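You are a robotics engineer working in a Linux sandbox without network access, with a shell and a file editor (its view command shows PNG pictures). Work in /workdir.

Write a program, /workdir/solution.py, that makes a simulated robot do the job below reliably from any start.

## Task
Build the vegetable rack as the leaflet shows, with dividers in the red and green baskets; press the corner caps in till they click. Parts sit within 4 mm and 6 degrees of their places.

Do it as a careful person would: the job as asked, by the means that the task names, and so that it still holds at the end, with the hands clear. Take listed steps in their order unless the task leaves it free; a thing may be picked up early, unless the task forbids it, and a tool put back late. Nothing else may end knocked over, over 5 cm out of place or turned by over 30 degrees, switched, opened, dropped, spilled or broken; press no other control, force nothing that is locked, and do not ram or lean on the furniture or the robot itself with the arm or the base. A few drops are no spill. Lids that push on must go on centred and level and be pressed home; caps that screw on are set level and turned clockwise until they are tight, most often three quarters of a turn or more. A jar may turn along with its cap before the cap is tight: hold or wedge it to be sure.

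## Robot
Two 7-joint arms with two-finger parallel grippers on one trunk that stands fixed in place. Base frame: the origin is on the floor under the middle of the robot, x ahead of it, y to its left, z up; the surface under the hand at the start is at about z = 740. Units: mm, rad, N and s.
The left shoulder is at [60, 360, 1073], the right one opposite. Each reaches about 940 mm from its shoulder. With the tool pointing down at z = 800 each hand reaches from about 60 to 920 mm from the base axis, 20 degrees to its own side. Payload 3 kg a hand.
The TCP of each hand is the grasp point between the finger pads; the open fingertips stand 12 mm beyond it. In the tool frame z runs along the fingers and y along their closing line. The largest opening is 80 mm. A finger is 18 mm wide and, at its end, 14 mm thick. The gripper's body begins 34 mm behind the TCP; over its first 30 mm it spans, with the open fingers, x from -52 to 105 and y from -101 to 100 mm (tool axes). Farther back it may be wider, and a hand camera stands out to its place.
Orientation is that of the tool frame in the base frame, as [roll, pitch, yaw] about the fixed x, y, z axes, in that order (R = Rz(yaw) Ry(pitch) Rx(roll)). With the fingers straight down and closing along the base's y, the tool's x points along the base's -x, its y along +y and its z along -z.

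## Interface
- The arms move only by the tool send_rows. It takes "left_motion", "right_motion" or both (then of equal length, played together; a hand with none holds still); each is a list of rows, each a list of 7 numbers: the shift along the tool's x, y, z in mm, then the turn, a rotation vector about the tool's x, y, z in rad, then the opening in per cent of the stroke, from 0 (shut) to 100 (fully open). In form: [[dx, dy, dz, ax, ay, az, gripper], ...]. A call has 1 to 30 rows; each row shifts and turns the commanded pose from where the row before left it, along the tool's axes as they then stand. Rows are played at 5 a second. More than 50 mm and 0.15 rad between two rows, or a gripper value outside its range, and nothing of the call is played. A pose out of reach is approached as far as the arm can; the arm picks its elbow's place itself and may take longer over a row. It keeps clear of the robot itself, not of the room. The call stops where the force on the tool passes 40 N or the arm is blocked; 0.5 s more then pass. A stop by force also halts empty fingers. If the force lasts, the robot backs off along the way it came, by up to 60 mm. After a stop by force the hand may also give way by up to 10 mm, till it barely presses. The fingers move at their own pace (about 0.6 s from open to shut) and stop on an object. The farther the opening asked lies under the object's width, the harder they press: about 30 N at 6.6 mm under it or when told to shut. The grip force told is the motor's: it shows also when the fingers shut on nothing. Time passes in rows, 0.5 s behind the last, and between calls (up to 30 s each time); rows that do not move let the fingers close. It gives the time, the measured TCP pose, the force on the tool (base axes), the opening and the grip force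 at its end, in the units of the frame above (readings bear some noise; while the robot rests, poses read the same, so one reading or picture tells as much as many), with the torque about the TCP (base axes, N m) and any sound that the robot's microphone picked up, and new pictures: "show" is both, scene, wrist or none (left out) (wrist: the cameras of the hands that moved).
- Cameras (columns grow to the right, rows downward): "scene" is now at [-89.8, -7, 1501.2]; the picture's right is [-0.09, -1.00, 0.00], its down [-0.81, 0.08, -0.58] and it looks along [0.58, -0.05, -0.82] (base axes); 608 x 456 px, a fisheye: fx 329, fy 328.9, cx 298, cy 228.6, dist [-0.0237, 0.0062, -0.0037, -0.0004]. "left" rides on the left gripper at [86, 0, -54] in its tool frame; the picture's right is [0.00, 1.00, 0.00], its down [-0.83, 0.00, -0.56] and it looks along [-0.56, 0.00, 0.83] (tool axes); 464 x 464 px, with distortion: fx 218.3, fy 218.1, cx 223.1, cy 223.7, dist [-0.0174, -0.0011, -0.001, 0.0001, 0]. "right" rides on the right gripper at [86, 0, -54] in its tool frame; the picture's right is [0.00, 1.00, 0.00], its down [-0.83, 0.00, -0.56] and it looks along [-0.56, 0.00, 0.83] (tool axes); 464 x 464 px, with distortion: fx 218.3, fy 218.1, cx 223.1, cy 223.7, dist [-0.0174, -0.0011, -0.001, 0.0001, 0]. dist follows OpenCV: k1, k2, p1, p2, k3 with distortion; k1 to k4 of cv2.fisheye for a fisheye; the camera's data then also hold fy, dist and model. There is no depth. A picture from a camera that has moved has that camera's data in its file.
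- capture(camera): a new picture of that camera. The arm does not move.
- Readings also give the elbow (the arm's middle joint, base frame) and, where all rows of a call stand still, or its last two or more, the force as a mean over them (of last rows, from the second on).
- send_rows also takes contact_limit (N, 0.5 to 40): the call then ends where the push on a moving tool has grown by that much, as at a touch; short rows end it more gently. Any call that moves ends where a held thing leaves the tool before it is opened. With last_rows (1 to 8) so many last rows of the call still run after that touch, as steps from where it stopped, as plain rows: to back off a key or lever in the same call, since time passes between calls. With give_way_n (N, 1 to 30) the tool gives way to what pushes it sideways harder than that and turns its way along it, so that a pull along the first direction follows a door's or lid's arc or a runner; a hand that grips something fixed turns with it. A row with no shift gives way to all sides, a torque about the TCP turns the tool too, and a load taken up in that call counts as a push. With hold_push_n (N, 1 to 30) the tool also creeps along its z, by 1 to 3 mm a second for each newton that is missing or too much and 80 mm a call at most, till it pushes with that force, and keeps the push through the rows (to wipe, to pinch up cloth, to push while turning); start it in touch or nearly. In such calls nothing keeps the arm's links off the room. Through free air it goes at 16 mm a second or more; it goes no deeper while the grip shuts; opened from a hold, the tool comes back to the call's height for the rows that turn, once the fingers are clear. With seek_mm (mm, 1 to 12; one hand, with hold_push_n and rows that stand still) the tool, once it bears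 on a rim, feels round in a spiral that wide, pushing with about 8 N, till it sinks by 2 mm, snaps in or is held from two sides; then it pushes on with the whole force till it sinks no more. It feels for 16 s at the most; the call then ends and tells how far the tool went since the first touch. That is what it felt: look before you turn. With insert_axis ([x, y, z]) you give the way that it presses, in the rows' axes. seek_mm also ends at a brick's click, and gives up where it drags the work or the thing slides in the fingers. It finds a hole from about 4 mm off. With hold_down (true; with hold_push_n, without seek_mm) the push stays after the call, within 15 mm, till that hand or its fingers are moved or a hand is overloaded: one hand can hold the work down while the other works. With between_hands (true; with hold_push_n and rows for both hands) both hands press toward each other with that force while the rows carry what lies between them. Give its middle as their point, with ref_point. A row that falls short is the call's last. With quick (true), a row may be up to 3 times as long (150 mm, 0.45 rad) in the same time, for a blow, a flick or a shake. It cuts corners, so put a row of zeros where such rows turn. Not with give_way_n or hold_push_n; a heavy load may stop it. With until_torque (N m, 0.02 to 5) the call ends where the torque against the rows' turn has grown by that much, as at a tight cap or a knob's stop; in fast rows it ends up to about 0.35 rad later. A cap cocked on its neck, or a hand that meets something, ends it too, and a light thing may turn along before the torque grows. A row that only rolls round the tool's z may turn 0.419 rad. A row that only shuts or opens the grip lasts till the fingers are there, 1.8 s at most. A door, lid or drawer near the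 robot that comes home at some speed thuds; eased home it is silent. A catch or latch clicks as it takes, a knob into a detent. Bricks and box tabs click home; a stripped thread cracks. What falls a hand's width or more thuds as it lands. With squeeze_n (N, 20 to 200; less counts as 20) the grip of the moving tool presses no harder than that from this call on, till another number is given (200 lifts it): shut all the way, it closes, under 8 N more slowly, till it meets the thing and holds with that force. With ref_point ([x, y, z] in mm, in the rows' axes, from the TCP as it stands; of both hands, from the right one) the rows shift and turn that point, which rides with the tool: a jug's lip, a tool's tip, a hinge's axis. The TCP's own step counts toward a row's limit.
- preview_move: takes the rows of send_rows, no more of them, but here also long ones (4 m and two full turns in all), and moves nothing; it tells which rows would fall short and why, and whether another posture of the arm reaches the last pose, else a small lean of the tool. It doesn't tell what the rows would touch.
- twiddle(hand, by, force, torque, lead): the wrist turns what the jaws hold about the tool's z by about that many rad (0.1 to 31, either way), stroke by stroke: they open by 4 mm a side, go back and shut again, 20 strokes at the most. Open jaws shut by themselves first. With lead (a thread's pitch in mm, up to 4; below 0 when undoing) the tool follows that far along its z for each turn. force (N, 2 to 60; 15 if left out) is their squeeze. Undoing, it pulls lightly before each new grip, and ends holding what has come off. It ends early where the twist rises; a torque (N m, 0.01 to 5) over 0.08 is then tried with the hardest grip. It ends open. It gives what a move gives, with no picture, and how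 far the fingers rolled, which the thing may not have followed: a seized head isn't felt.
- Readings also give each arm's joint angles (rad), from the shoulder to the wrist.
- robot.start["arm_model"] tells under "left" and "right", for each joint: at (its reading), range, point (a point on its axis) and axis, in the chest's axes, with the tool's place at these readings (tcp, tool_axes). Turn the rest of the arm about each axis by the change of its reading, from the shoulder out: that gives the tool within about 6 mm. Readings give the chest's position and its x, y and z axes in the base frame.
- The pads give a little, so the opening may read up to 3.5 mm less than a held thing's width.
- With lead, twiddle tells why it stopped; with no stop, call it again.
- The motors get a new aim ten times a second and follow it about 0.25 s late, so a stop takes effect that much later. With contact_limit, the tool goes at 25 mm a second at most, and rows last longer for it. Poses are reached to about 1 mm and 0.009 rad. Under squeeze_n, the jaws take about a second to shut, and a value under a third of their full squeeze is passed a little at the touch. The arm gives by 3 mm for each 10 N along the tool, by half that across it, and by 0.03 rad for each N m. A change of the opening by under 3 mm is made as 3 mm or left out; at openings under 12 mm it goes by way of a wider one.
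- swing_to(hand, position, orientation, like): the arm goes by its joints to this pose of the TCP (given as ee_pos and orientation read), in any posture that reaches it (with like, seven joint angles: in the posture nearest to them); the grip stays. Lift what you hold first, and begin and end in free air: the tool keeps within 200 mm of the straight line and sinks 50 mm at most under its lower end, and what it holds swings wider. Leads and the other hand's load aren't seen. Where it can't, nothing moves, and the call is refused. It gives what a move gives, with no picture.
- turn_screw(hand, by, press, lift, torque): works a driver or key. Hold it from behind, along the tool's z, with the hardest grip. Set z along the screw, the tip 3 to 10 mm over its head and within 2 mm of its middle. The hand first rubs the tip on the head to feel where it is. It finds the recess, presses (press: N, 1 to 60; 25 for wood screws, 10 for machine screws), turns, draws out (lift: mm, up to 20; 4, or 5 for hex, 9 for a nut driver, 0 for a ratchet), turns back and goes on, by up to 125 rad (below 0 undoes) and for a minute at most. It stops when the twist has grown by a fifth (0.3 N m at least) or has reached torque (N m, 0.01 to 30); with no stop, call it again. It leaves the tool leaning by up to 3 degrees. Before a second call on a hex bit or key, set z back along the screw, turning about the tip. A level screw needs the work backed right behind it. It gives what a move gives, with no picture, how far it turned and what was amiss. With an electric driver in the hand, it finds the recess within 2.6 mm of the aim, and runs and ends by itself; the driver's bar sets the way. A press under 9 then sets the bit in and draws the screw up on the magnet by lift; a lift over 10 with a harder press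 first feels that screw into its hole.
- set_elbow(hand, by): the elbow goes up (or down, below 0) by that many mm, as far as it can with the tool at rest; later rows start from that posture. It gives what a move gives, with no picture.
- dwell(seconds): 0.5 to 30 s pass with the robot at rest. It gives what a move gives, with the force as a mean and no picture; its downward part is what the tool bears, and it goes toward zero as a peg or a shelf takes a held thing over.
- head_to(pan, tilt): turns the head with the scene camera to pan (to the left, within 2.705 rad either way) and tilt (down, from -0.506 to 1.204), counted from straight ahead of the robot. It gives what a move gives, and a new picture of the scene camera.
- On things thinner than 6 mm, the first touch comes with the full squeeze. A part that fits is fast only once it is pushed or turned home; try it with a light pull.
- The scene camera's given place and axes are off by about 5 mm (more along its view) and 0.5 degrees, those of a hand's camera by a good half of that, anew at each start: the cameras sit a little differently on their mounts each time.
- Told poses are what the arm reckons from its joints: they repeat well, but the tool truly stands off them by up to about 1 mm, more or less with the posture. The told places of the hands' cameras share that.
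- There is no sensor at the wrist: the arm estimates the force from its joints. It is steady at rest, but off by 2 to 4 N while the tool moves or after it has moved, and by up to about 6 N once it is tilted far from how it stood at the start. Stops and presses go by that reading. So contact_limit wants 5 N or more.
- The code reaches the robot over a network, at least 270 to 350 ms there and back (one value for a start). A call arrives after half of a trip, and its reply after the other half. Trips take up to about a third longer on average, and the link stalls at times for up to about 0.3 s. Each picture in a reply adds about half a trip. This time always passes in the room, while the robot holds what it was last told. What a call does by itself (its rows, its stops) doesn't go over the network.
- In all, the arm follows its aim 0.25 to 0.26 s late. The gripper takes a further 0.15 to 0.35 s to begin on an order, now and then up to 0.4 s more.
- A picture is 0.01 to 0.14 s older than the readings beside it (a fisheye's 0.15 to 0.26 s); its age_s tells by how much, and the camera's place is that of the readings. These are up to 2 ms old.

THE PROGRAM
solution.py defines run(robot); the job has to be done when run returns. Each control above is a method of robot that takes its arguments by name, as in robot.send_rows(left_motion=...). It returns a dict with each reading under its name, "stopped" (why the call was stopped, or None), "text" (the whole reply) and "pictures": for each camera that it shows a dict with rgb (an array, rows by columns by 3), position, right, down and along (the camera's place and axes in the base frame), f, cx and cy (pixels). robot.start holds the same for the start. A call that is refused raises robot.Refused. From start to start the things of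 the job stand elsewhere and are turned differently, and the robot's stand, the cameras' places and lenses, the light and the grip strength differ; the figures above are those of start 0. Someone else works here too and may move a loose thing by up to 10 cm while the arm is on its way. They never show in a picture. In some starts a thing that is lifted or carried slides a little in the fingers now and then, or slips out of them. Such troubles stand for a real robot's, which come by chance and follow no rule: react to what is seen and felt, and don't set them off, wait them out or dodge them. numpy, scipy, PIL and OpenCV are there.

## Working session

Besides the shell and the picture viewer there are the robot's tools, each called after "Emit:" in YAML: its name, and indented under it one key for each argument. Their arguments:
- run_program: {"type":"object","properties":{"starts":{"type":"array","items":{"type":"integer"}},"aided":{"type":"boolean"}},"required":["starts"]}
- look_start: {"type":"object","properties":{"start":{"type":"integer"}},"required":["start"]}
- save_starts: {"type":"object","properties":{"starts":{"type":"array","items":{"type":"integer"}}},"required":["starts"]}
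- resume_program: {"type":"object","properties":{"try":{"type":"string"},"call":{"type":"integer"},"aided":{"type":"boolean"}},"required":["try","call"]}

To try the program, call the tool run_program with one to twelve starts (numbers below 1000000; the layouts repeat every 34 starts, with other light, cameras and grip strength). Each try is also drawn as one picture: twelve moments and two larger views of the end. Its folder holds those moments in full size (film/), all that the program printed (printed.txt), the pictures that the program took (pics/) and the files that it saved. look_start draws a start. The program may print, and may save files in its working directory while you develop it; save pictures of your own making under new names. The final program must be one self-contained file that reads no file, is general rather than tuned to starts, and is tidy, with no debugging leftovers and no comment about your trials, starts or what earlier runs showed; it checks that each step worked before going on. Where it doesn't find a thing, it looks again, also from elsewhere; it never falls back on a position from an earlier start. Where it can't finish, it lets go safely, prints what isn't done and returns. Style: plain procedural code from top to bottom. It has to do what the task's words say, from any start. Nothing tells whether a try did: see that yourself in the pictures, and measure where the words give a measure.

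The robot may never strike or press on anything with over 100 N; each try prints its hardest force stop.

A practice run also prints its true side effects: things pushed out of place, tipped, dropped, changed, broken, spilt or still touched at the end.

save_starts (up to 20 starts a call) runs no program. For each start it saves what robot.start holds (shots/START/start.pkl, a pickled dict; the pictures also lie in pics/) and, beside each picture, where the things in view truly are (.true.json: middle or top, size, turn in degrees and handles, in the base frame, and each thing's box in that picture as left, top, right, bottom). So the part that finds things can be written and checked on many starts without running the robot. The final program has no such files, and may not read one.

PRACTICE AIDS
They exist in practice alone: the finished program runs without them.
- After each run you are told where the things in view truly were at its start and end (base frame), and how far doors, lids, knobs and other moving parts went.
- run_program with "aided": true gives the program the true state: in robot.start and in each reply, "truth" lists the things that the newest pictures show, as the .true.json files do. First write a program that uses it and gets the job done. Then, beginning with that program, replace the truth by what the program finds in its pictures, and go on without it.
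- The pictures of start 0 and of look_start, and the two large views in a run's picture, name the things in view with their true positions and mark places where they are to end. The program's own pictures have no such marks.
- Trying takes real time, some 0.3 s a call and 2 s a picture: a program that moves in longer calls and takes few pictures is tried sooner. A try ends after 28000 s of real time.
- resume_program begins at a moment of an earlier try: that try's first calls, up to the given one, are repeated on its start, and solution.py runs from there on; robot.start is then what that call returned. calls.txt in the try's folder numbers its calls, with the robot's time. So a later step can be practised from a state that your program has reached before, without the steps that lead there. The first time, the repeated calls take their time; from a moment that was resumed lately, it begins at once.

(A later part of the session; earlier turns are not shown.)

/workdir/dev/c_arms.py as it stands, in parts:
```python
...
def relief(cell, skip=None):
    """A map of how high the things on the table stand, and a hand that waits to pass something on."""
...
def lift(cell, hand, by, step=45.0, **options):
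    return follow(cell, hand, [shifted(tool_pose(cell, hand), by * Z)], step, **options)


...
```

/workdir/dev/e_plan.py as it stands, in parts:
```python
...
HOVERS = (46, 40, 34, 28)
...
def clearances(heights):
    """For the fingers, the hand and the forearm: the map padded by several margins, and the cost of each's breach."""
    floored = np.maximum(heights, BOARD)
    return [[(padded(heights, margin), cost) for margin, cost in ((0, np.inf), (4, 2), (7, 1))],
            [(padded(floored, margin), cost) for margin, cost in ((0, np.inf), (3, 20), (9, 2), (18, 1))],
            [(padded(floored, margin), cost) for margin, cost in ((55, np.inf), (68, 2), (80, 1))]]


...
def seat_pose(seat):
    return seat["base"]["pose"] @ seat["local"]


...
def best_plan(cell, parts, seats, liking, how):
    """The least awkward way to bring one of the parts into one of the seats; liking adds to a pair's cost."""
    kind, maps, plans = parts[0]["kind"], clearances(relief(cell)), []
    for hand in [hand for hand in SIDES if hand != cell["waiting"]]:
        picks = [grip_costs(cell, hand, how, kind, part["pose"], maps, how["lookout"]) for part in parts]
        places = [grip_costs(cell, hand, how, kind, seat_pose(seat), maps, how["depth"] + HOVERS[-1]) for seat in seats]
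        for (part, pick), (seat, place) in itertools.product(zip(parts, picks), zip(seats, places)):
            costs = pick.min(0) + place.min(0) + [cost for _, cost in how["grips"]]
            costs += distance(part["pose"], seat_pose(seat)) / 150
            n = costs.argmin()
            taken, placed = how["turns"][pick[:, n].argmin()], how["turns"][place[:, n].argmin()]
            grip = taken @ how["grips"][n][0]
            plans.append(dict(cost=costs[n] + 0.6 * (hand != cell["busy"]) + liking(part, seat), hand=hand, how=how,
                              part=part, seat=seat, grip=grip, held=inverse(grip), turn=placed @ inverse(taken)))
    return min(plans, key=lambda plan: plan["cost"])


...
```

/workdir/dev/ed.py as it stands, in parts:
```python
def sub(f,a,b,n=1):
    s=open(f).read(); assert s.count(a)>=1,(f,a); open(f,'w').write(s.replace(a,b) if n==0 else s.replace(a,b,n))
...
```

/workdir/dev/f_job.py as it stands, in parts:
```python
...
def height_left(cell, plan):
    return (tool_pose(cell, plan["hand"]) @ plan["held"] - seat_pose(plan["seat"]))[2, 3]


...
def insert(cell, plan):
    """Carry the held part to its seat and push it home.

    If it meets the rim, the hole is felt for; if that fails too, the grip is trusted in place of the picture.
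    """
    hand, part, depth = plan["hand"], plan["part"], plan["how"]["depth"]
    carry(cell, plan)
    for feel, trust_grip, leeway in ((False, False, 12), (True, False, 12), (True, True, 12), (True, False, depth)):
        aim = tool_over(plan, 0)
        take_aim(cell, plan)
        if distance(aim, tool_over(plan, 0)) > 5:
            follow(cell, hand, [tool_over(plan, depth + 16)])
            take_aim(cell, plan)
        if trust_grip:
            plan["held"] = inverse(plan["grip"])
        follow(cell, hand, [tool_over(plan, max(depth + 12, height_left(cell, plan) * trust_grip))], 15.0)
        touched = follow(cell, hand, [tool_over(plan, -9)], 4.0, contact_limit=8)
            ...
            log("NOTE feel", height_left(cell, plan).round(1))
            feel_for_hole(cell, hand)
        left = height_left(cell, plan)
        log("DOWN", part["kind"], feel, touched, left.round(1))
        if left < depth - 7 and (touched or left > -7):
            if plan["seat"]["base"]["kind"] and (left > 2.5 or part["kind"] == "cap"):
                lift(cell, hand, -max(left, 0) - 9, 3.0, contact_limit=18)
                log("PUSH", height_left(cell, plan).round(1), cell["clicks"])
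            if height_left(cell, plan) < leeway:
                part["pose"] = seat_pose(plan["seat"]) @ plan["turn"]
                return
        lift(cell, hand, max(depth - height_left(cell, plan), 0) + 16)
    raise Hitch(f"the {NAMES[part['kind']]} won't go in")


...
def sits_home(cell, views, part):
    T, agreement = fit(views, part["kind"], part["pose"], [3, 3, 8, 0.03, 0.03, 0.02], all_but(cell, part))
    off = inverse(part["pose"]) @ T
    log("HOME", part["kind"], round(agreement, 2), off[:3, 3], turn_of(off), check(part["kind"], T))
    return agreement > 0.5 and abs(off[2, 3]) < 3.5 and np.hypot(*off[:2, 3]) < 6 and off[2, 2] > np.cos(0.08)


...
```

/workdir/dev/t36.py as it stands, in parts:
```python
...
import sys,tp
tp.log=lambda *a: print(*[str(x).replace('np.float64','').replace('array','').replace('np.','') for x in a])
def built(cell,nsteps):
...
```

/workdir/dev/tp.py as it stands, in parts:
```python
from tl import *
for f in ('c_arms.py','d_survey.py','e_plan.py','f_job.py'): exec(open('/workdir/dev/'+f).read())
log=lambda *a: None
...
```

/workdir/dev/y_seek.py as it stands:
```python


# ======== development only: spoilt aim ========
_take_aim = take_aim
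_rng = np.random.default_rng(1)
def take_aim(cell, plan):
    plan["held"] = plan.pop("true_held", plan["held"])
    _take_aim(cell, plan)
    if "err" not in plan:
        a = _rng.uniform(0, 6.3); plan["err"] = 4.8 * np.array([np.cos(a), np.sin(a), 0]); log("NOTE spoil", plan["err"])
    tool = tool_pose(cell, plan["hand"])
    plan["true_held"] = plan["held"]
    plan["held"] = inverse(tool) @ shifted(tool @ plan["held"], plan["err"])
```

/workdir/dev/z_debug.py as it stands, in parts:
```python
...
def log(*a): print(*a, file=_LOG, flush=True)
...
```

View /workdir/runs/022_start138/film.png

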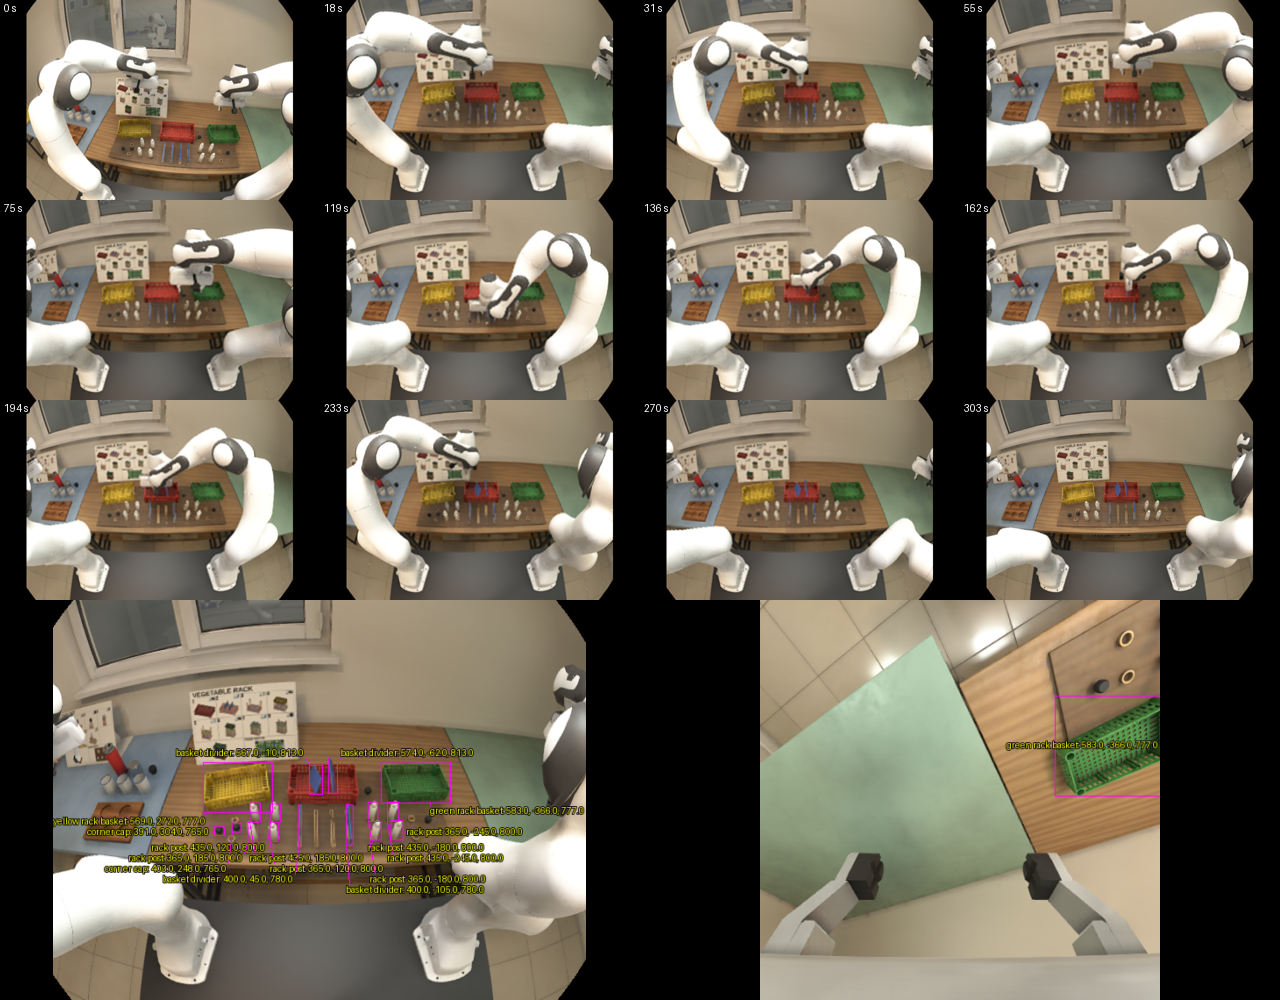

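```bash
cd /workdir/runs; python3 - <<'E'
import re,glob,numpy as np
rows={}
for f in sorted(glob.glob('01[5-9]_*/log.txt')+glob.glob('02*/log.txt')):
    for l in open(f):
        if l.startswith('HOME'):
            k=l.split()[1]; n=[float(x) for x in re.findall(r'-?\d+\.?\d*(?:e-?\d+)?',l)]
            rows.setdefault(k,[]).append((f.split('/')[0],n))
for k,v in rows.items():
    q=np.array([n[0] for _,n in v]); z=np.array([abs(n[3]) for _,n in v]); xy=np.array([np.hypot(n[1],n[2]) for _,n in v])
    print(k,len(v),'q',np.percentile(q,[0,2,10,50]).round(2),'z',np.percentile(z,[50,90,98,100]).round(1),'xy',np.percentile(xy,[50,90,98,100]).round(1))
    for r,n in v:
        if n[0]<0.7 or abs(n[3])>2.5 or np.hypot(n[1],n[2])>3.5: print('   ',r,n)
d=[]
for f in sorted(glob.glob('01*_*/log.txt')+glob.glob('020*/log.txt')):
    L=[l.strip() for l in open(f) if l.startswith(('DOWN','PUSH'))]
    for a,b in zip(L,L[1:]+['']):
        if a.startswith('DOWN divider'):
            try: x=float(a.split()[-1])
            except: continue
            d.append(x)
            if x>2.5: print(f,a,'|',b if b.startswith('PUSH') else '')
print(len(d))
E
grep -n PLAN 022_start138/log.txt | tail -4 | cut -c1-200
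```

```text
divider 148 q [0.32 0.58 0.93 0.98] z [0.5 1.1 5.3 8.2] xy [0.7 1.6 3.9 6.1]
    019_start139 [0.91, 1.16, -1.05, -2.56, 0.0, -0.0, -0.0, 0.46, -0.67, -2.56, 0.0, 0.0]
    021_start138 [0.55, 3.86, -0.15, 3.14, 0.0, -0.0, 0.0, 1.48, -4.24, -18.86, 0.0, 25.0]
    021_start138 [0.32, -0.52, -0.04, -2.56, 0.0, 0.0, -0.0, 4.45, 2.4, -24.56, 0.0, 27.0]
    021_start138 [0.53, -1.76, 0.05, -8.17, 0.0, 0.0, 0.0, 4.22, 4.49, -28.17, 0.0, 35.0]
    022_start138 [0.6, 3.88, -2.48, 3.45, -0.0, -0.0, -0.0, 0.82, -6.97, -18.55, 0.0, 28.0]
    022_start138 [0.63, -4.21, -4.45, 5.19, 0.0, 0.0, -0.0, -0.6, -2.2, -16.81, 0.0, 27.0]
    022_start138 [0.58, -1.36, -2.5, -7.64, -0.0, -0.0, -0.0, 3.29, 4.69, -28.64, 0.0, 33.0]
    022_start140 [0.92, 0.17, 4.24, -0.21, -0.0, -0.01, -0.0, 0.03, -0.48, -0.21, 0.0, 0.0]
    022_start140 [0.93, -0.01, 3.06, -7.46, 0.0, 0.01, -0.0, 2.32, -2.61, -7.46, 0.0, 0.0]
post 292 q [0.58 0.69 0.76 0.85] z [0.3 0.9 1.7 3.7] xy [0.3 0.8 3.1 4.6]
    015_start69 [0.63, 0.36, -0.13, -0.72, -0.0, 0.01, 0.0, 0.62, 1.62, -0.72, 0.0, 0.0]
    015_start72 [0.58, 0.14, -0.1, 0.09, 0.0, 0.0, -0.0, -0.65, -0.75, 0.09, 0.0, 0.0]
    017_start90 [0.87, -0.05, -0.05, 3.37, 0.01, 0.0, -0.0, -0.61, 0.23, 3.37, 0.0, 0.0]
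    017_start90 [0.83, -0.08, -0.14, 3.73, 0.0, 0.0, -0.0, -0.88, 0.12, 3.73, 0.0, 0.0]
    017_start90 [0.81, 3.01, -0.16, 3.38, 0.0, 0.0, -0.0, -0.79, -0.57, 3.38, 0.0, 0.0]
    018_start110 [0.64, 0.04, -0.07, 0.03, -0.0, 0.0, 0.0, 0.14, -0.08, 0.02, 0.0, 0.0]
    019_start116 [0.69, 0.55, -0.41, 0.41, 0.0, 0.0, 0.0, 0.49, 1.26, 0.41, 0.0, 0.0]
    019_start117 [0.68, 0.17, -0.07, 0.0, 0.0, 0.0, 0.0, -1.2, -0.29, 0.01, 0.0, 0.0]
    020_start131 [0.62, 0.18, -0.09, 0.41, -0.0, 0.0, -0.0, -0.04, 0.03, 0.41, 0.0, 0.0]
    020_start131 [0.69, 0.8, -0.63, -0.05, 0.0, 0.0, -0.0, -0.01, -0.02, -0.05, 0.0, 0.0]
    020_start136 [0.66, -0.02, 0.06, 0.18, -0.0, 0.0, -0.0, -0.76, 0.03, 0.18, 0.0, 0.0]
    021_start140 [0.88, 4.26, -1.26, -0.63, -0.0, 0.0, 0.0, 0.12, 0.13, -0.63, 0.0, 0.0]
    021_start140 [0.87, -2.28, -2.67, 0.04, -0.0, 0.0, 0.0, -0.81, -0.29, 0.04, 0.0, 0.0]
    022_start140 [0.82, -4.54, 0.84, -0.18, 0.0, -0.0, 0.0, -0.75, -0.84, -0.18, 0.0, 0.0]
    022_start141 [0.89, 1.35, -4.09, 0.59, 0.0, 0.0, -0.0, 0.4, 0.94, 0.59, 0.0, 0.0]
    022_start141 [0.9, 3.66, -0.64, -3.22, -0.0, 0.0, -0.0, 2.39, -1.02, -3.22, 0.0, 0.0]
yellow 37 q [0.86 0.87 0.89 0.93] z [0.2 0.6 2.1 5.2] xy [0.7 1.5 2.  2.1]
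    017_start90 [0.93, -0.21, 1.33, 5.23, -0.0, -0.01, 0.01, -0.08, 1.26, 5.23, 1.0, 0.0]
green 31 q [0.79 0.8  0.84 0.87] z [0.2 0.6 1.  1.3] xy [0.6 1.  1.3 1.4]
cap 116 q [0.69 0.73 0.76 0.86] z [0.4 1.2 3.1 4.6] xy [0.5 1.  2.5 3.8]
    016_start87 [0.91, 2.05, 0.41, -2.72, -0.0, 0.0, 0.0, 0.89, -204.58, -3.22, 0.0, 0.0]
    019_start118 [0.93, 1.05, 0.46, -4.61, -0.0, -0.0, 0.0, 64.61, -435.71, 261.88, 0.0, 0.0]
    022_start140 [0.86, 2.01, -0.16, -3.95, 0.0, -0.0, 0.0, 1.4, -1.65, -4.45, 0.0, 0.0]
    022_start140 [0.69, 0.05, -0.5, -0.14, 0.0, -0.0, -0.0, 0.09, -0.15, -0.64, 0.0, 0.0]
    022_start141 [0.93, -2.9, 2.49, -3.23, -0.0, -0.0, 0.0, -1.2, 2.13, -3.73, 0.0, 0.0]
010_start20/log.txt DOWN divider (0, 0) True 4.1 | PUSH 4.1 0
014_start37/log.txt DOWN divider (0, 0) True 20.1 | PUSH 18.3 0
014_start54/log.txt DOWN divider (0, 0) True 4.9 | PUSH 5.1 0
014_start54/log.txt DOWN divider (0, 0) True 42.1 | 
014_start54/log.txt DOWN divider (0, 0) True 2.6 | PUSH 2.6 0
017_start97/log.txt DOWN divider (0, 0) True 16.9 | 
017_start97/log.txt DOWN divider (0, 0) True 15.6 | 
018_start124/log.txt DOWN divider (0, 0) True 3.8 | PUSH 3.7 0
018_start126/log.txt DOWN divider (0, 0) True 14.4 | PUSH 14.2 0
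019_start114/log.txt DOWN divider (0, 0) True 3.8 | PUSH 3.8 0
019_start116/log.txt DOWN divider (0, 0) True 3.7 | PUSH 3.7 0
208
201:PLAN divider left inf [567.15  -1.37 813.09] [572.38   6.49 792.  ] [-3.21  0.85 -2.02 -2.58 -0.24  0.38] [-25.     0.    10.15]
202:PLAN divider left inf [567.15  -1.37 813.09] [ 420.    -29.81 1020.  ] [ 0.28  1.46  1.29  0.45 -1.42 -0.68] [-50.   10.5   0. ]
203:PLAN divider left inf [ 400.83 -105.23  779.76] [572.38   6.49 792.  ] [ 0.98  0.37 -0.25 -2.58 -0.24  0.38] [-25.     0.    10.15]
204:PLAN divider left inf [ 400.83 -105.23  779.76] [ 420.    -29.81 1020.  ] [ 1.   -0.84 -1.33  0.45 -1.42 -0.68] [-50.   10.5   0. ]
```

```bash
cd /workdir/dev; python3 - <<'E'
from ed import *
sub('f_job.py','''    for feel, trust_grip, leeway in ((False, False, 12), (True, False, 12), (True, True, 12), (True, False, depth)):
''','''    for feel, trust_grip in ((False, False), (True, False), (True, True), (True, False)):
''')
sub('f_job.py','''            if height_left(cell, plan) < leeway:
                part["pose"] = seat_pose(plan["seat"]) @ plan["turn"]
                return
        lift(cell, hand, max(depth - height_left(cell, plan), 0) + 16)
''','''            part["pose"] = seat_pose(plan["seat"]) @ plan["turn"]
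            return
        lift(cell, hand, max(depth - left, 0) + 16)
''')
sub('f_job.py','''    return agreement > 0.5 and abs(off[2, 3]) < 3.5''','''    enough = 0.75 if part["kind"] == "divider" else 0.5
    return agreement > enough and abs(off[2, 3]) < 3.5''')
sub('e_plan.py','''    kind, maps, plans = parts[0]["kind"], clearances(relief(cell)), []
''','''    kind, before, plans = parts[0]["kind"], clearances(relief(cell)), []
    after = clearances(relief(cell, parts[0])) if len(parts) == 1 else before
''')
sub('e_plan.py','''part["pose"], maps, how["lookout"])''','''part["pose"], before, how["lookout"])''')
sub('e_plan.py','''seat_pose(seat), maps, how["depth"] + HOVERS[-1]) for seat in seats]''','''seat_pose(seat), after, how["depth"] + HOVERS[-1])
                  for seat in seats]''')
E
./mk.sh a_shapes.py b_vision.py c_arms.py d_survey.py e_plan.py f_job.py y_seek.py z_debug.py; cat d_survey.py
```

```text
built


# ---------------------------------------------------------------- knowing where the parts are

SURE = 0.55
LIKELY = 0.4
CLEAR_MATCH = dict(dict.fromkeys(BASKETS, 0.58), divider=0.7, post=0.63, cap=0.68)


def parts_of(cell, kind):
    return [part for part in cell["parts"] if part["kind"] == kind]


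def all_but(cell, part):
    return [other for other in cell["parts"] if other is not part]


def underside(kind, T):
    return apply(T, SHAPES[kind]["cloud"])[:, 2].min()


def around(centre, reach):
    return centre[0] - reach, centre[0] + reach, centre[1] - reach, centre[1] + reach


def plausible(cell, views, kind, T):
    """Whether a further part could lie at T: on the table or against something on it, neither sunk nor afloat."""
    if not is_new(cell, kind, T) or kind in BASKETS and T[2, 2] < 0:
        return False
    cloud = apply(T, SHAPES[kind]["cloud"])
    if cloud[:, 2].min() > BOARD + 4:
        return rise_needed(padded(relief(cell), 5), cloud[None])[0] > 0
    rim = np.array([[*T[:2, 3], TABLE] + (SHAPES[kind]["radius"] + 12) * spin[:3, 0] for spin in SPINS])
    return cloud[:, 2].min() > TABLE - 4 and on_colour(views, "wood", rim).mean() > 0.25


def is_new(cell, kind, T):
    return all(distance(T, part["pose"]) > 15 for part in parts_of(cell, kind))


def missing(cell, kind):
    return KIT[kind] - len(parts_of(cell, kind))


def find(cell, views, kind, area, levels):
    """Add the parts of this kind that the views clearly show upright. Returns spots worth a closer look."""
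    leads = []
    for T, quality in detect(views, kind, area, levels, cell["parts"], missing(cell, kind) + 1):
        log("FIND", kind, round(quality, 2), T[:3, 3], T[2, 2].round(2), plausible(cell, views, kind, T))
        if missing(cell, kind) and quality > LIKELY and plausible(cell, views, kind, T):
            if quality > CLEAR_MATCH[kind] and T[2, 2] > 0.98:
                cell["parts"].append(dict(kind=kind, pose=T, fitted=False, searched=False))
            else:
                leads.append(T[:3, 3])
    return leads


def views_round(cell, centre):
    """Pictures of a spot from three sides."""
    hand = "left" if centre[1] > 0 else "right"
    bearing = np.arctan2(*(centre - shoulder(hand))[1::-1])
    return [look_from(cell, hand, pose(centre, (bearing + yaw) * Z) @ hanging([-45, 0, 170]), centre)
            for yaw in (-1.0, 0.0, 1.0)]


def best_match(cell, views, kind, spot, reach, guesses=()):
    """The best match for a further part of this kind within reach of the spot."""
    top, others = max(rims(cell)), cell["parts"]
    levels = {BOARD} if kind in BASKETS else {TABLE, BOARD, min(rims(cell)) - BASKET_FLOOR, top - BASKET_FLOOR,
                                              dict(divider=HOLDER_TOP, post=top - 18, cap=top - 12)[kind]}
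    rest = [blanked(view, parts_of(cell, kind)) for view in views]
    matches = detect(rest, kind, around(spot, reach), list(levels), others, 2)
    matches += detect_tumbled(rest, kind, around(spot, reach), top + 130, others, guesses)
    log("NOTE search", kind, spot, [(round(q, 2), M[:3, 3], M[2, 2].round(2), plausible(cell, views, kind, M)) for M, q in sorted(matches, key=quality_of)[::-1][:3]])
    return max([(None, 0)] + [match for match in matches if plausible(cell, views, kind, match[0])], key=quality_of)


def search(cell, kind, leads):
    """Find a missing part, looking first round the leads and then all over the table."""
    x, y = parts_of(cell, "red")[0]["pose"][:2, 3]
    spots = sorted(grid((x - 190, x + 20), (y + 290, y, y - 290)),
                   key=lambda spot: np.linalg.norm(spot - [*leads, (x, y)][0][:2]))
    heights, best = padded(relief(cell), 15), (None, SURE)
    for spot in [*leads, *spots]:
        spot = np.array([*spot[:2], np.clip(heights[map_cells(spot)] - 70, BOARD, max(rims(cell)))])
        T, quality = best_match(cell, views_round(cell, spot), kind, spot, 165)
        if quality > SURE and np.linalg.norm(T[:3, 3] - 20 * Z - spot) > 50:
            T, quality = best_match(cell, views_round(cell, T[:3, 3] - 20 * Z), kind, T[:3, 3], 50, [T])
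        best = max(best, (T, quality), key=quality_of)
        if quality > CLEAR_MATCH[kind]:
            break
    if best[0] is None:
        raise Failure(f"a {NAMES[kind]} can't be found")
    log("NOTE found", kind, round(best[1], 2), best[0][:3, 3], best[0][2, 2].round(2), check(kind, best[0]))
    cell["parts"].append(dict(kind=kind, pose=best[0], fitted=False, searched=True))


def shift_rack(cell, basket, T):
    """Note that this basket of the rack, and so all of the rack, stands at T."""
    turn = (heading(T) - heading(basket["pose"]) + np.pi / 2) % np.pi - np.pi / 2
    change = pose([*T[:2, 3], 0], turn * Z) @ pose(-basket["pose"][:3, 3] * [1, 1, 0])
    for part in cell["parts"]:
        if part["fitted"]:
            part["pose"] = change @ part["pose"]


def find_rack(cell):
    """Look again where the rack stands, by its top basket."""
    top = max((part for part in cell["parts"] if part["fitted"] and part["kind"] in BASKETS),
              key=lambda part: part["pose"][2, 3])
    centre, kind = top["pose"][:3, 3], top["kind"]
    views, others = views_round(cell, centre - 30 * Z), all_but(cell, top)
    matches = [settle(views, kind, top["pose"], 6, others)]
    if matches[0][1] < CLEAR_MATCH[kind] + 0.1:
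        matches += detect(views, kind, around(centre, 130), [centre[2] - RESTS[kind][0][0][2, 3]], others, 1)
    T, quality = max(matches, key=quality_of)
    log("NOTE rack", round(quality, 2), T[:3, 3] - centre, check(kind, T))
    if quality < LIKELY:
        raise Failure("the rack doesn't stand as it should")
    shift_rack(cell, top, T)


def find_baskets(cell):
    """Rough places of the baskets, from the head's camera."""
    for pan, tilt in ((0.0, 0.9), (0.15, 0.75), (-0.15, 1.05)):
        cell["reading"] = cell["robot"].head_to(pan=pan, tilt=tilt)
        scene = make_view(cell["reading"]["pictures"]["scene"])
        matches = [detect([scene], kind, (300, 950, -600, 600), [BOARD], (), 1) for kind in BASKETS]
        if matches[0]:
            cell["fixtures"] = backdrop(scene, matches[0][0][0][:3, 3])
            return [dict(kind=kind, pose=T, fitted=kind == "red", searched=False)
                    for kind, match in zip(BASKETS, matches) for T, _ in match]
    raise Failure("the red basket can't be found")


def calibrate_hand(cell, hand, red):
    """Look at the red basket from three sides to learn how this hand's camera sits. Returns the views."""
    side, views, fits = SIDES[hand], [], []
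    for offset, yaw in (([-70, 50 * side, 210], 0), ([0, 0, 80], 0), ([0, 15 * side, 95], -side * np.pi / 2)):
        centre = red["pose"][:3, 3]
        views.append(look_from(cell, hand, hanging(centre + offset, yaw), centre))
        T, quality = fit(views[-1:], "red", red["pose"], [15, 15, 6, 0.015, 0.015, 0.04])
        if quality < SURE:
            T, quality = max([(T, quality), *detect(views[-1:], "red", around(centre, 130), [BOARD], (), 1)],
                             key=quality_of)
        log("CAL", hand, round(quality, 2), T[:3, 3])
        if quality < LIKELY:
            raise Hitch("the red basket isn't where it seemed to be")
        red["pose"] = T
        fits.append(T)
    mount, red["pose"] = calibrate(views, fits)
    cell["mounts"][hand] = cell["mounts"][hand] @ mount
    return [dict(view, camera=view["camera"] @ mount) for view in views]


def survey(cell):
    """Find the kit's parts and their holders."""
    for hand in SIDES:
        park(cell, hand)
    cell["parts"] = find_baskets(cell)
    red, views = cell["parts"][0], []
    for hand, side in SIDES.items():
        views += calibrate_hand(cell, hand, red)
        for offset, lean in (([-200, 130 * side, 210], 0.3), ([-200, 330 * side, 210], 0.3), ([-110, 300 * side, 230], 0.1)):
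            spot = red["pose"][:3, 3] + offset
            views.append(look_from(cell, hand, hanging(spot, 0, lean), spot - 270 * Z))
    x, y = red["pose"][:2, 3]
    areas = dict.fromkeys(list(KIT)[1:], (200, x + 150, y - 480, y + 480))
    areas.update({basket["kind"]: around(basket["pose"][:3, 3], 30) for basket in cell["parts"][1:]})
    cell["parts"] = [red]
    leads = {kind: find(cell, views, kind, area, [BOARD, TABLE] if kind == "cap" else [BOARD])
             for kind, area in areas.items()}
    for kind, spots in leads.items():
        while missing(cell, kind):
            search(cell, kind, [spot for spot in spots if is_new(cell, kind, pose(spot))])
    cell["holders"] = [dict(part) for part in cell["parts"] if part["kind"] in HOLDERS and abs(part["pose"][2, 2]) > 0.98]
    for holder in cell["holders"]:
        upright = pose(holder["pose"][:3, 3], heading(holder["pose"]) * Z)
        add_to_map(cell["fixtures"], apply(upright, box_points(HOLDERS[holder["kind"]], 2.0)))
```

Emit:
run_program:
  starts: [138,142,143]
  aided: true

```text
start 138: the program ran to its end; ended at 540 s after 215 calls; force stops 0; side effects: none; picture: runs/023_start138/film.png
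truly, at the start (base frame, mm): yellow rack basket middle [569.0, 272.0, 777.0], turned -78.0 degrees; green rack basket middle [583.0, -366.0, 777.0], turned 93.0 degrees; rack post middle [435.0, 120.0, 800.0], turned -90.0 degrees; rack post middle [435.0, 185.0, 800.0], turned -90.0 degrees; rack post middle [365.0, 120.0, 800.0], turned -90.0 degrees; rack post middle [365.0, 185.0, 800.0], turned -90.0 degrees; rack post middle [435.0, -180.0, 800.0], turned -90.0 degrees; rack post middle [435.0, -245.0, 800.0], turned -90.0 degrees; rack post middle [365.0, -180.0, 800.0], turned -90.0 degrees; rack post middle [365.0, -245.0, 800.0], turned -90.0 degrees; basket divider middle [400.0, 45.0, 780.0], turned -90.0 degrees; basket divider middle [400.0, -5.0, 780.0], turned -90.0 degrees; basket divider middle [400.0, -55.0, 780.0], turned -90.0 degrees; basket divider middle [400.0, -105.0, 780.0], turned -90.0 degrees; corner cap middle [391.0, 304.0, 765.0], turned -131.0 degrees; corner cap middle [403.0, 248.0, 765.0], turned 132.0 degrees
truly, at the end (base frame, mm): yellow rack basket middle [569.0, 272.0, 777.0], turned -78.0 degrees; green rack basket middle [583.0, -366.0, 777.0], turned 93.0 degrees; rack post middle [435.0, 120.0, 800.0], turned -90.0 degrees; rack post middle [435.0, 185.0, 800.0], turned -90.0 degrees; rack post middle [365.0, 120.0, 800.0], turned -90.0 degrees; rack post middle [365.0, 185.0, 800.0], turned -90.0 degrees; rack post middle [435.0, -180.0, 800.0], turned -90.0 degrees; rack post middle [435.0, -245.0, 800.0], turned -90.0 degrees; rack post middle [365.0, -180.0, 800.0], turned -90.0 degrees; rack post middle [365.0, -245.0, 800.0], turned -90.0 degrees; basket divider middle [400.0, 45.0, 780.0], turned -90.0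 degrees; basket divider middle [400.0, -5.0, 780.0], turned -90.0 degrees; basket divider middle [568.0, -9.0, 766.0], turned -157.0 degrees; basket divider middle [400.0, -105.0, 780.0], turned -90.0 degrees; corner cap middle [391.0, 304.0, 765.0], turned -131.0 degrees; corner cap middle [403.0, 248.0, 765.0], turned 132.0 degrees
Trying again, as the divider doesn't sit in its place.
Trying again, as the divider doesn't sit in its place.
Trying again, as the divider needs a new grip.
Trying again, as the divider wasn't gripped.
Trying again, as the divider wasn't gripped.
Trying again, as the divider wasn't gripped.
Trying again, as the divider wasn't gripped.
Stopped, as a step keeps going wrong. Not done: dividers on the red basket, posts on the red basket, yellow basket on the red basket, posts on the yellow basket, green basket on the yellow basket, dividers on the green basket, caps on the green basket.

start 142: the program ran to its end; ended at 805 s after 367 calls; force stops 0; side effects: none; picture: runs/023_start142/film.png
truly, at the start (base frame, mm): yellow rack basket middle [645.0, 225.0, 777.0], turned -99.0 degrees; green rack basket middle [680.0, -418.0, 777.0], turned -50.0 degrees; rack post middle [485.0, 70.0, 800.0], turned -90.0 degrees; rack post middle [485.0, 135.0, 800.0], turned -90.0 degrees; rack post middle [415.0, 70.0, 800.0], turned -90.0 degrees; rack post middle [415.0, 135.0, 800.0], turned -90.0 degrees; rack post middle [485.0, -230.0, 800.0], turned -90.0 degrees; rack post middle [485.0, -295.0, 800.0], turned -90.0 degrees; rack post middle [415.0, -230.0, 800.0], turned -90.0 degrees; rack post middle [415.0, -295.0, 800.0], turned -90.0 degrees; basket divider middle [450.0, -5.0, 780.0], turned -90.0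 degrees; basket divider middle [450.0, -55.0, 780.0], turned -90.0 degrees; basket divider middle [450.0, -105.0, 780.0], turned -90.0 degrees; basket divider middle [450.0, -155.0, 780.0], turned -90.0 degrees; corner cap middle [372.0, 154.0, 765.0], turned -1.0 degrees; corner cap middle [439.0, 309.0, 765.0], turned 63.0 degrees
truly, at the end (base frame, mm): yellow rack basket middle [645.0, 225.0, 777.0], turned -99.0 degrees; green rack basket middle [680.0, -418.0, 777.0], turned -50.0 degrees; rack post middle [485.0, 70.0, 800.0], turned -90.0 degrees; rack post middle [485.0, 135.0, 800.0], turned -90.0 degrees; rack post middle [415.0, 70.0, 800.0], turned -90.0 degrees; rack post middle [415.0, 135.0, 800.0], turned -90.0 degrees; rack post middle [485.0, -230.0, 800.0], turned -90.0 degrees; rack post middle [485.0, -295.0, 800.0], turned -90.0 degrees; rack post middle [415.0, -230.0, 800.0], turned -90.0 degrees; rack post middle [415.0, -295.0, 800.0], turned -90.0 degrees; basket divider middle [450.0, -5.0, 780.0], turned -90.0 degrees; basket divider middle [619.0, -49.0, 796.0], turned 90.0 degrees; basket divider middle [618.0, -85.0, 766.0], turned -135.0 degrees; basket divider middle [619.0, -116.0, 796.0], turned 93.0 degrees; corner cap middle [372.0, 154.0, 765.0], turned -1.0 degrees; corner cap middle [439.0, 309.0, 765.0], turned 63.0 degrees
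Trying again, as the divider doesn't sit in its place.
Trying again, as the divider doesn't sit in its place.
Trying again, as the divider needs a new grip.
Trying again, as the divider doesn't sit in its place.
Trying again, as the divider doesn't sit in its place.
Trying again, as the divider doesn't sit in its place.
Stopped, as a divider can't be found. Not done: dividers on the red basket, posts on the red basket, yellow basket on the red basket, posts on the yellow basket, green basket on the yellow basket, dividers on the green basket, caps on the green basket.

start 143: the program ran to its end; ended at 791 s after 314 calls; force stops 0; side effects: none; picture: runs/023_start143/film.png
truly, at the start (base frame, mm): yellow rack basket middle [679.0, 283.0, 777.0], turned -116.0 degrees; green rack basket middle [727.0, -350.0, 777.0], turned 96.0 degrees; rack post middle [535.0, 120.0, 800.0], turned -90.0 degrees; rack post middle [535.0, 185.0, 800.0], turned -90.0 degrees; rack post middle [465.0, 120.0, 800.0], turned -90.0 degrees; rack post middle [465.0, 185.0, 800.0], turned -90.0 degrees; rack post middle [535.0, -180.0, 800.0], turned -90.0 degrees; rack post middle [535.0, -245.0, 800.0], turned -90.0 degrees; rack post middle [465.0, -180.0, 800.0], turned -90.0 degrees; rack post middle [465.0, -245.0, 800.0], turned -90.0 degrees; basket divider middle [500.0, 45.0, 780.0], turned -90.0 degrees; basket divider middle [500.0, -5.0, 780.0], turned -90.0 degrees; basket divider middle [500.0, -55.0, 780.0], turned -90.0 degrees; basket divider middle [500.0, -105.0, 780.0], turned -90.0 degrees; corner cap middle [512.0, 355.0, 765.0], turned -176.0 degrees; corner cap middle [435.0, 315.0, 765.0], turned 164.0 degrees
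truly, at the end (base frame, mm): yellow rack basket middle [679.0, 283.0, 777.0], turned -116.0 degrees; green rack basket middle [727.0, -350.0, 777.0], turned 96.0 degrees; rack post middle [535.0, 120.0, 800.0], turned -90.0 degrees; rack post middle [535.0, 185.0, 800.0], turned -90.0 degrees; rack post middle [465.0, 120.0, 800.0], turned -90.0 degrees; rack post middle [465.0, 185.0, 800.0], turned -90.0 degrees; rack post middle [535.0, -180.0, 800.0], turned -90.0 degrees; rack post middle [535.0, -245.0, 800.0], turned -90.0 degrees; rack post middle [465.0, -180.0, 800.0], turned -90.0 degrees; rack post middle [465.0, -245.0, 800.0], turned -90.0 degrees; basket divider middle [667.0, -7.0, 821.0], turned -86.0 degrees; basket divider middle [664.0, 24.0, 788.0], turned 10.0 degrees; basket divider middle [665.0, -35.0, 766.0], turned -161.0 degrees; basket divider middle [659.0, -75.0, 813.0], turned -92.0 degrees; corner cap middle [512.0, 355.0, 765.0], turned -176.0 degrees; corner cap middle [435.0, 315.0, 765.0], turned 164.0 degrees
Trying again, as the divider doesn't sit in its place.
Trying again, as the divider doesn't sit in its place.
Trying again, as the divider needs a new grip.
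Trying again, as the divider doesn't sit in its place.
Trying again, as the divider doesn't sit in its place.
Stopped, as a divider can't be found. Not done: dividers on the red basket, posts on the red basket, yellow basket on the red basket, posts on the yellow basket, green basket on the yellow basket, dividers on the green basket, caps on the green basket.
```

```bash
cd /workdir/runs; for r in 023_start138 023_start142 023_start143; do echo == $r; grep -n "NOTE\|HITCH\|DOWN\|PUSH\|PLAN\|PRE \|HOME" $r/log.txt | grep -v "NOTE rack\|NOTE search\|spoil" | sed 's/np.float64//g; s/array//g; s/  */ /g' | cut -c1-190 | head -48; done
```

```text
== 023_start138
58:PLAN divider right 4.6 [400.66 -54.78 779.81] [570.79 -66.32 792. ] [ 0.73 -0. -0. 0.52 0. -0. ] [0. 0. 7.]
61:PRE divider 0.97 [ 0.31 -0.59 -0.12] | err [ 0.97 -0.38 -0.31] tilt 0/0
75:DOWN divider False True 44.9
82:DOWN divider True True 24.6
84:PUSH 21.7 0
89:HOME divider 0.58 [ 3.72 -2.25 3.11] [-0. -0. -0.] | err [ 0.59 -6.68 -18.89] tilt 0/25
96:HOME divider 0.54 [-2.39 -0.67 -4.53] [-0. 0. -0.] | err [ -5.53 -5.1 -26.53] tilt 0/25
97:HITCH the divider doesn't sit in its place
114:NOTE found divider 0.84 [574.84 -61.86 814.23] 0.91 | err [0.84 0.14 0.23] tilt 25/25
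115:PLAN divider right 3.7 [574.84 -61.86 814.23] [571.12 -66.33 792. ] [ 0.48 -0.25 -0.16 0.52 0.07 0.13] [0. 0. 8.05]
118:PRE divider 0.88 [ 0.08 -0.12 -0.14] | err [0.92 0.02 0.09] tilt 25/25
132:DOWN divider False True 40.2
139:DOWN divider True True 33.6
141:PUSH 24.7 0
146:HOME divider 0.42 [ 2.88 -2.59 -9.49] [-0. 0. -0.] | err [ 6.91 -0.43 -31.49] tilt 0/27
153:HOME divider 0.6 [-5.97 2.95 -2.86] [-0. -0. -0.] | err [ -1.96 5.08 -24.86] tilt 0/27
154:HITCH the divider doesn't sit in its place
171:NOTE found divider 0.76 [567.27 -69.04 813.94] 0.89 | err [ 0.27 -0.04 -0.06] tilt 28/27
172:PLAN divider left inf [567.27 -69.04 813.94] [570.97 -66.66 792. ] [ 0.72 0.19 0.13 0.72 0.3 -0.34] [-25. 0. 10.15]
173:PLAN divider left inf [567.27 -69.04 813.94] [ 420. -30.36 1020. ] [ 1.17 -0.99 -0.9 0.45 -1.42 -0.68] [-50. 10.5 0. ]
174:NOTE sweep left 12.7 [0. 1. 0.] [ 567.27 -101.1 793.93] [ 0. 0.3 -0.96]
198:NOTE found divider 0.96 [583.67 -10.81 765.88] 0.0 | err [-0.33 -0.81 -0.12] tilt 90/90
199:PLAN divider left inf [583.67 -10.81 765.88] [570.76 -66.79 792. ] [ 2.13 -0.84 1.33 0.72 0.3 -0.34] [-25. 0. 10.15]
200:PLAN divider right 48.7 [583.67 -10.81 765.88] [ 500. -30.49 1020. ] [-1.45 -0. -0. 0.25 1.52 -0.38] [-50. 10.5 0. ]
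204:PRE divider 0.97 [ 0.62 0.63 -0.01] | err [ 0.28 -0.18 -0.13] tilt 90/90
209:NOTE missed 0.4478440638031994 60.1
210:HITCH the divider wasn't gripped
227:NOTE found divider 0.97 [576.46 -8.92 766.01] 0.0 | err [0.46 0.08 0.01] tilt 90/90
228:PLAN divider left inf [576.46 -8.92 766.01] [574.32 -88.75 792. ] [ 2.22 -0.95 1.25 -2.13 -0.38 0.24] [-25. 0. 10.15]
229:PLAN divider right 53.4 [576.46 -8.92 766.01] [ 500. -54.34 1020. ] [-1.5 -0. -0. 0.2 1.54 -0.31] [-36. 10.5 0. ]
232:PRE divider 0.99 [-0.15 0.06 -0.06] | err [ 0.31 0.14 -0.05] tilt 90/90
235:NOTE missed 1.156252550822188 63.0
236:HITCH the divider wasn't gripped
253:NOTE found divider 0.95 [571.76 -9.62 766.03] 0.0 | err [0.76 0.38 0.03] tilt 90/90
254:PLAN divider left inf [571.76 -9.62 766.03] [570.45 -90.63 792. ] [ 2.23 -0.96 1.25 -2.12 -0.38 0.24] [-25. 0. 10.15]
255:PLAN divider right 54.4 [571.76 -9.62 766.03] [ 500. -56.27 1020. ] [-1.53 -0. -0. 0.2 1.54 -0.32] [-50. 10.5 0. ]
258:PRE divider 0.98 [ 0.06 0.35 -0. ] | err [0.81 0.73 0.03] tilt 90/90
261:NOTE missed 0.8909876020383989 60.9
262:HITCH the divider wasn't gripped
279:NOTE found divider 0.97 [570.15 -9.03 765.95] -0.0 | err [ 1.15 -0.03 -0.05] tilt 90/90
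280:PLAN divider left inf [570.15 -9.03 765.95] [566.65 -90.81 792. ] [ 2.21 -0.94 1.26 -2.15 -0.38 0.24] [-25. 0. 10.15]
281:PLAN divider right 61.0 [570.15 -9.03 765.95] [ 500. -56.13 1020. ] [-1.49 0. 0. 0.2 1.54 -0.31] [-36. 10.5 0. ]
284:PRE divider 0.98 [-0.55 0.31 -0.01] | err [ 0.59 0.28 -0.07] tilt 90/90
287:NOTE missed 2.902953869374519 63.2
288:HITCH the divider wasn't gripped
305:NOTE found divider 0.95 [568.51 -8.52 766.08] 0.0 | err [0.51 0.48 0.08] tilt 90/90
== 023_start142
58:PLAN divider right 4.3 [ 450.32 -104.46 779.95] [ 620.57 -116.42 792. ] [ 0.58 0. -0. 0.41 0. -0. ] [0. 0. 7.]
61:PRE divider 0.97 [ 0.41 -0.46 -0.1 ] | err [ 0.73 0.08 -0.15] tilt 0/0
71:DOWN divider False True 42.7
82:DOWN divider True True 31.1
84:PUSH 13.3 0
89:HOME divider 0.55 [ 0.49 0.12 -2.44] [-0. -0. -0.] | err [ -4.13 -5.26 -24.44] tilt 0/25
96:HOME divider 0.53 [-2.25 -0.86 -2.96] [-0. -0. 0.] | err [ -6.87 -6.25 -24.95] tilt 0/25
97:HITCH the divider doesn't sit in its place
114:NOTE found divider 0.8 [ 626. -110.76 814.6 ] -0.91 | err [1. 0.24 0.6 ] tilt 25/25
115:PLAN divider right 3.4 [ 626. -110.76 814.6 ] [ 620.88 -116.36 792. ] [ 0.35 -0.2 -0.21 0.41 0.06 0.14] [ 0. 0. -8.05]
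118:PRE divider 0.94 [-0.6 0.17 -0.13] | err [0.39 0.41 0.47] tilt 25/25
128:DOWN divider False True 35.4
130:PUSH 20.5 0
135:HOME divider 0.5 [2.94 2.5 9.43] [-0. -0. 0.] | err [ 6.78 -0.84 -31.42] tilt 0/28
142:HOME divider 0.56 [-5.24 -2.78 3.16] [0. 0. 0.] | err [ -1.42 4.43 -25.16] tilt 0/28
143:HITCH the divider doesn't sit in its place
160:NOTE found divider 0.78 [ 617.46 -118.43 813.23] 0.89 | err [ 0.46 -0.43 -0.77] tilt 27/28
161:PLAN divider left inf [ 617.46 -118.43 813.23] [ 620.94 -116.43 792. ] [-2.35 -0.41 0.79 0.73 0.3 -0.34] [-25. 0. 10.15]
162:PLAN divider left inf [ 617.46 -118.43 813.23] [ 420. -80.13 1020. ] [-2.89 1.42 1.12 0.51 -1.37 -0.77] [-50. 10.5 0. ]
163:NOTE sweep left 14.0 [0. 1. 0.] [ 617.46 -166.12 792.84] [ 0. 0.15 -0.99]
186:NOTE found divider 0.93 [619.73 -81.42 765.95] -0.0 | err [ 0.73 -0.42 -0.05] tilt 90/90
187:PLAN divider left inf [619.73 -81.42 765.95] [ 621. -116.46 792. ] [ 2.35 -1.1 1.12 0.73 0.3 -0.34] [-25. 0. 10.15]
188:PLAN divider left inf [619.73 -81.42 765.95] [ 420. -80.16 1020. ] [-3.46 0. 0. 0.51 -1.37 -0.77] [-50. 10.5 0. ]
189:PLAN divider right 12.3 [450.77 -54.68 779.46] [620.79 -43.86 792. ] [ 0.66 0. 0. 0.51 0. -0. ] [0. 0. 7.]
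192:PRE divider 0.89 [ 2.71 -0.24 0.03] | err [ 3.48 0.08 -0.51] tilt 0/0
202:DOWN divider False True 41.1
213:NOTE feel 49.3
215:DOWN divider True True 37.3
217:PUSH 36.6 0
222:HOME divider 0.61 [-5.58 -3.81 0.22] [-0. -0. 0.] | err [ -1.92 -9.51 -29.78] tilt 0/14
229:HOME divider 0.67 [-0.49 -6.31 -5.28] [ 0. -0.01 0. ] | err [ 3.19 -11.99 -35.28] tilt 0/14
230:HITCH the divider doesn't sit in its place
254:NOTE found divider 0.87 [617.99 -38.11 822.48] 0.97 | err [ 0.99 -0.11 0.48] tilt 13/14
255:PLAN divider right 26.4 [617.99 -38.11 822.48] [ 620.87 -117.51 792. ] [ 0.41 -0.22 -0.31 0.4 -0.06 -0.14] [0. 0. 8.05]
258:PRE divider 0.87 [-0.01 -0.07 -0.1 ] | err [ 0.99 -0.19 0.38] tilt 13/14
268:DOWN divider False True 37.7
270:PUSH 21.6 0
275:HOME divider 0.57 [ 6.09 -0.9 7.48] [-0. -0. 0.] | err [ -4.3 4.34 -16.52] tilt 0/24
282:HOME divider 0.51 [2.47 3.01 4.95] [-0. 0. -0.] | err [ -0.6 0.49 -19.05] tilt 0/24
283:HITCH the divider doesn't sit in its place
300:NOTE found divider 0.84 [ 619.82 -122.05 815.39] -0.92 | err [ 0.82 -0.05 -0.61] tilt 24/24
301:PLAN divider right 14.4 [ 619.82 -122.05 815.39] [619.97 -45.73 792. ] [ 0.35 0.25 0.14 -2.66 0.07 0.13] [-25. -0. -13.05]
304:PRE divider 0.87 [ 0.29 -0.05 -0.05] | err [ 1.12 -0.1 -0.66] tilt 24/24
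314:DOWN divider False True 43.0
321:NOTE feel 44.6
323:DOWN divider True True 41.8
330:NOTE feel 42.4
332:DOWN divider True True 6.6
== 023_start143
57:PLAN divider right 4.4 [500.83 -54.25 780.07] [670.31 -66.71 791.99] [ 0.61 -0. 0. 0.45 0. 0. ] [0. 0. 7.]
60:PRE divider 0.97 [ 0.22 -1.18 0.37] | err [ 1.05 -0.43 0.45] tilt 0/0
74:DOWN divider False True 45.7
81:NOTE feel 44.5
83:DOWN divider True True 33.1
85:PUSH 23.1 0
90:HOME divider 0.6 [-3.02 0.42 -5.77] [-0. 0. -0.] | err [ -4.81 -25.09 -1.78] tilt 0/90
97:HOME divider 0.53 [-3.35 -0.5 -6.71] [-0. 0. -0.] | err [ -5.15 -26.01 -2.72] tilt 0/90
98:HITCH the divider doesn't sit in its place
115:NOTE found divider 0.9 [672.41 -41.6 788.71] 0.04 | err [ 0.41 -0.6 0.71] tilt 88/90
116:PLAN divider left inf [672.41 -41.6 788.71] [669.27 -67.08 791.99] [ 0.51 1.66 0.29 0.62 0.26 -0.37] [-25. 0. 10.15]
117:PLAN divider right 27.9 [672.41 -41.6 788.71] [ 500. -30.79 1020. ] [-2.68 -0.19 -0.3 0.25 1.52 -0.38] [50. 10.5 0. ]
120:PRE divider 0.97 [-0.01 0.6 -0.08] | err [0.4 0. 0.64] tilt 88/90
125:PLAN divider left 7.4 [ 499.07 -31.28 1020.2 ] [669.83 5.51 791.99] [ 1.13 -0.2 0.09 0.52 -0.11 0.2 ] [0. 0. 8.57]
129:PRE divider 0.83 [ 4.61 5.23 -0.03] | err [ 2.68 2.95 -1.84] tilt 0/178
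147:DOWN divider False True 33.2
149:PUSH 7.2 0
154:HOME divider 0.63 [7.49 0.98 5.02] [-0. -0. -0.] | err [ -3.8 -4.14 -16.99] tilt 0/154
161:HOME divider 0.57 [ 2.13 0.35 -6.83] [-0. 0. 0.] | err [ 1.57 -3.55 -28.84] tilt 0/153
162:HITCH the divider doesn't sit in its place
181:NOTE found divider 0.78 [665.68 9.85 813.35] 0.89 | err [-0.32 0.85 -0.65] tilt 28/153
182:PLAN divider left inf [665.68 9.85 813.35] [669.02 -67.48 791.99] [-2.77 -0.56 0.7 0.62 0.26 -0.37] [-25. 0. 10.15]
183:PLAN divider left inf [665.68 9.85 813.35] [ 420. -31.18 1020. ] [-3.08 1.18 0.63 0.45 -1.41 -0.68] [-50. 10.5 0. ]
184:NOTE sweep right 13.1 [-0. -1. 0.] [665.68 43.5 793.47] [-0. -0.3 -0.96]
205:NOTE found divider 0.93 [669.08 -32.2 766.09] 0.0 | err [-0.92 -0.2 0.09] tilt 90/90
206:PLAN divider left inf [669.08 -32.2 766.09] [668.92 -67.16 791.99] [ 0.91 0.96 1.24 0.62 0.26 -0.37] [-25. 0. 10.15]
207:PLAN divider left inf [669.08 -32.2 766.09] [ 420. -30.87 1020. ] [ 1.39 0. -0. 0.45 -1.41 -0.68] [-50. 10.5 0. ]
208:PLAN divider left 12.4 [500.3 -4.29 779.8 ] [669.53 5.43 791.99] [ 0.69 -0. 0. 0.52 0. 0. ] [0. 0. 7.]
212:PRE divider 0.95 [ 0.17 -0.17 -0.16] | err [ 0.47 0.54 -0.37] tilt 0/0
222:DOWN divider False True 44.8
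229:NOTE feel 44.3
231:DOWN divider True True 33.2
233:PUSH 27.1 0
238:HOME divider 0.69 [-0.45 3.09 -7.15] [-0. 0. 0.] | err [ 2.07 -16.92 -4.16] tilt 0/108
245:HOME divider 0.68 [-0.55 2.1 -7.79] [0. 0. 0.] | err [ 1.96 -17.91 -4.8 ] tilt 0/108
246:HITCH the divider doesn't sit in its place
266:NOTE found divider 0.89 [667.48 26.66 789.31] -0.31 | err [0.48 0.66 0.31] tilt 72/108
267:PLAN divider left inf [669.08 -32.2 766.09] [670.43 -67.55 791.99] [ 0.91 0.96 1.24 0.62 0.26 -0.37] [-25. 0. 10.15]
268:PLAN divider left inf [669.08 -32.2 766.09] [ 420. -31.25 1020. ] [ 1.39 0. -0. 0.45 -1.41 -0.68] [-50. 10.5 0. ]
269:PLAN divider right 17.9 [ 500.96 -104.36 780.06] [670.43 -67.55 791.99] [ 0.53 -0. 0. 0.46 0. 0. ] [ 0. 0. 12.]
274:PRE divider 0.96 [-0.45 -0.64 -0.16] | err [ 0.51 0.01 -0.09] tilt 0/0
288:DOWN divider False True 43.1
295:NOTE feel 43.0
297:DOWN divider True True 31.3
299:PUSH 18.2 0
304:HOME divider 0.6 [-4.7 -4.32 6.26] [-0. 0. -0.] | err [ -0.71 -1.72 -15.75] tilt 0/27
311:HOME divider 0.53 [-4.19 -0.57 -0.75] [-0. 0. 0.] | err [ -0.17 2.02 -22.76] tilt 0/27
312:HITCH the divider doesn't sit in its place
```

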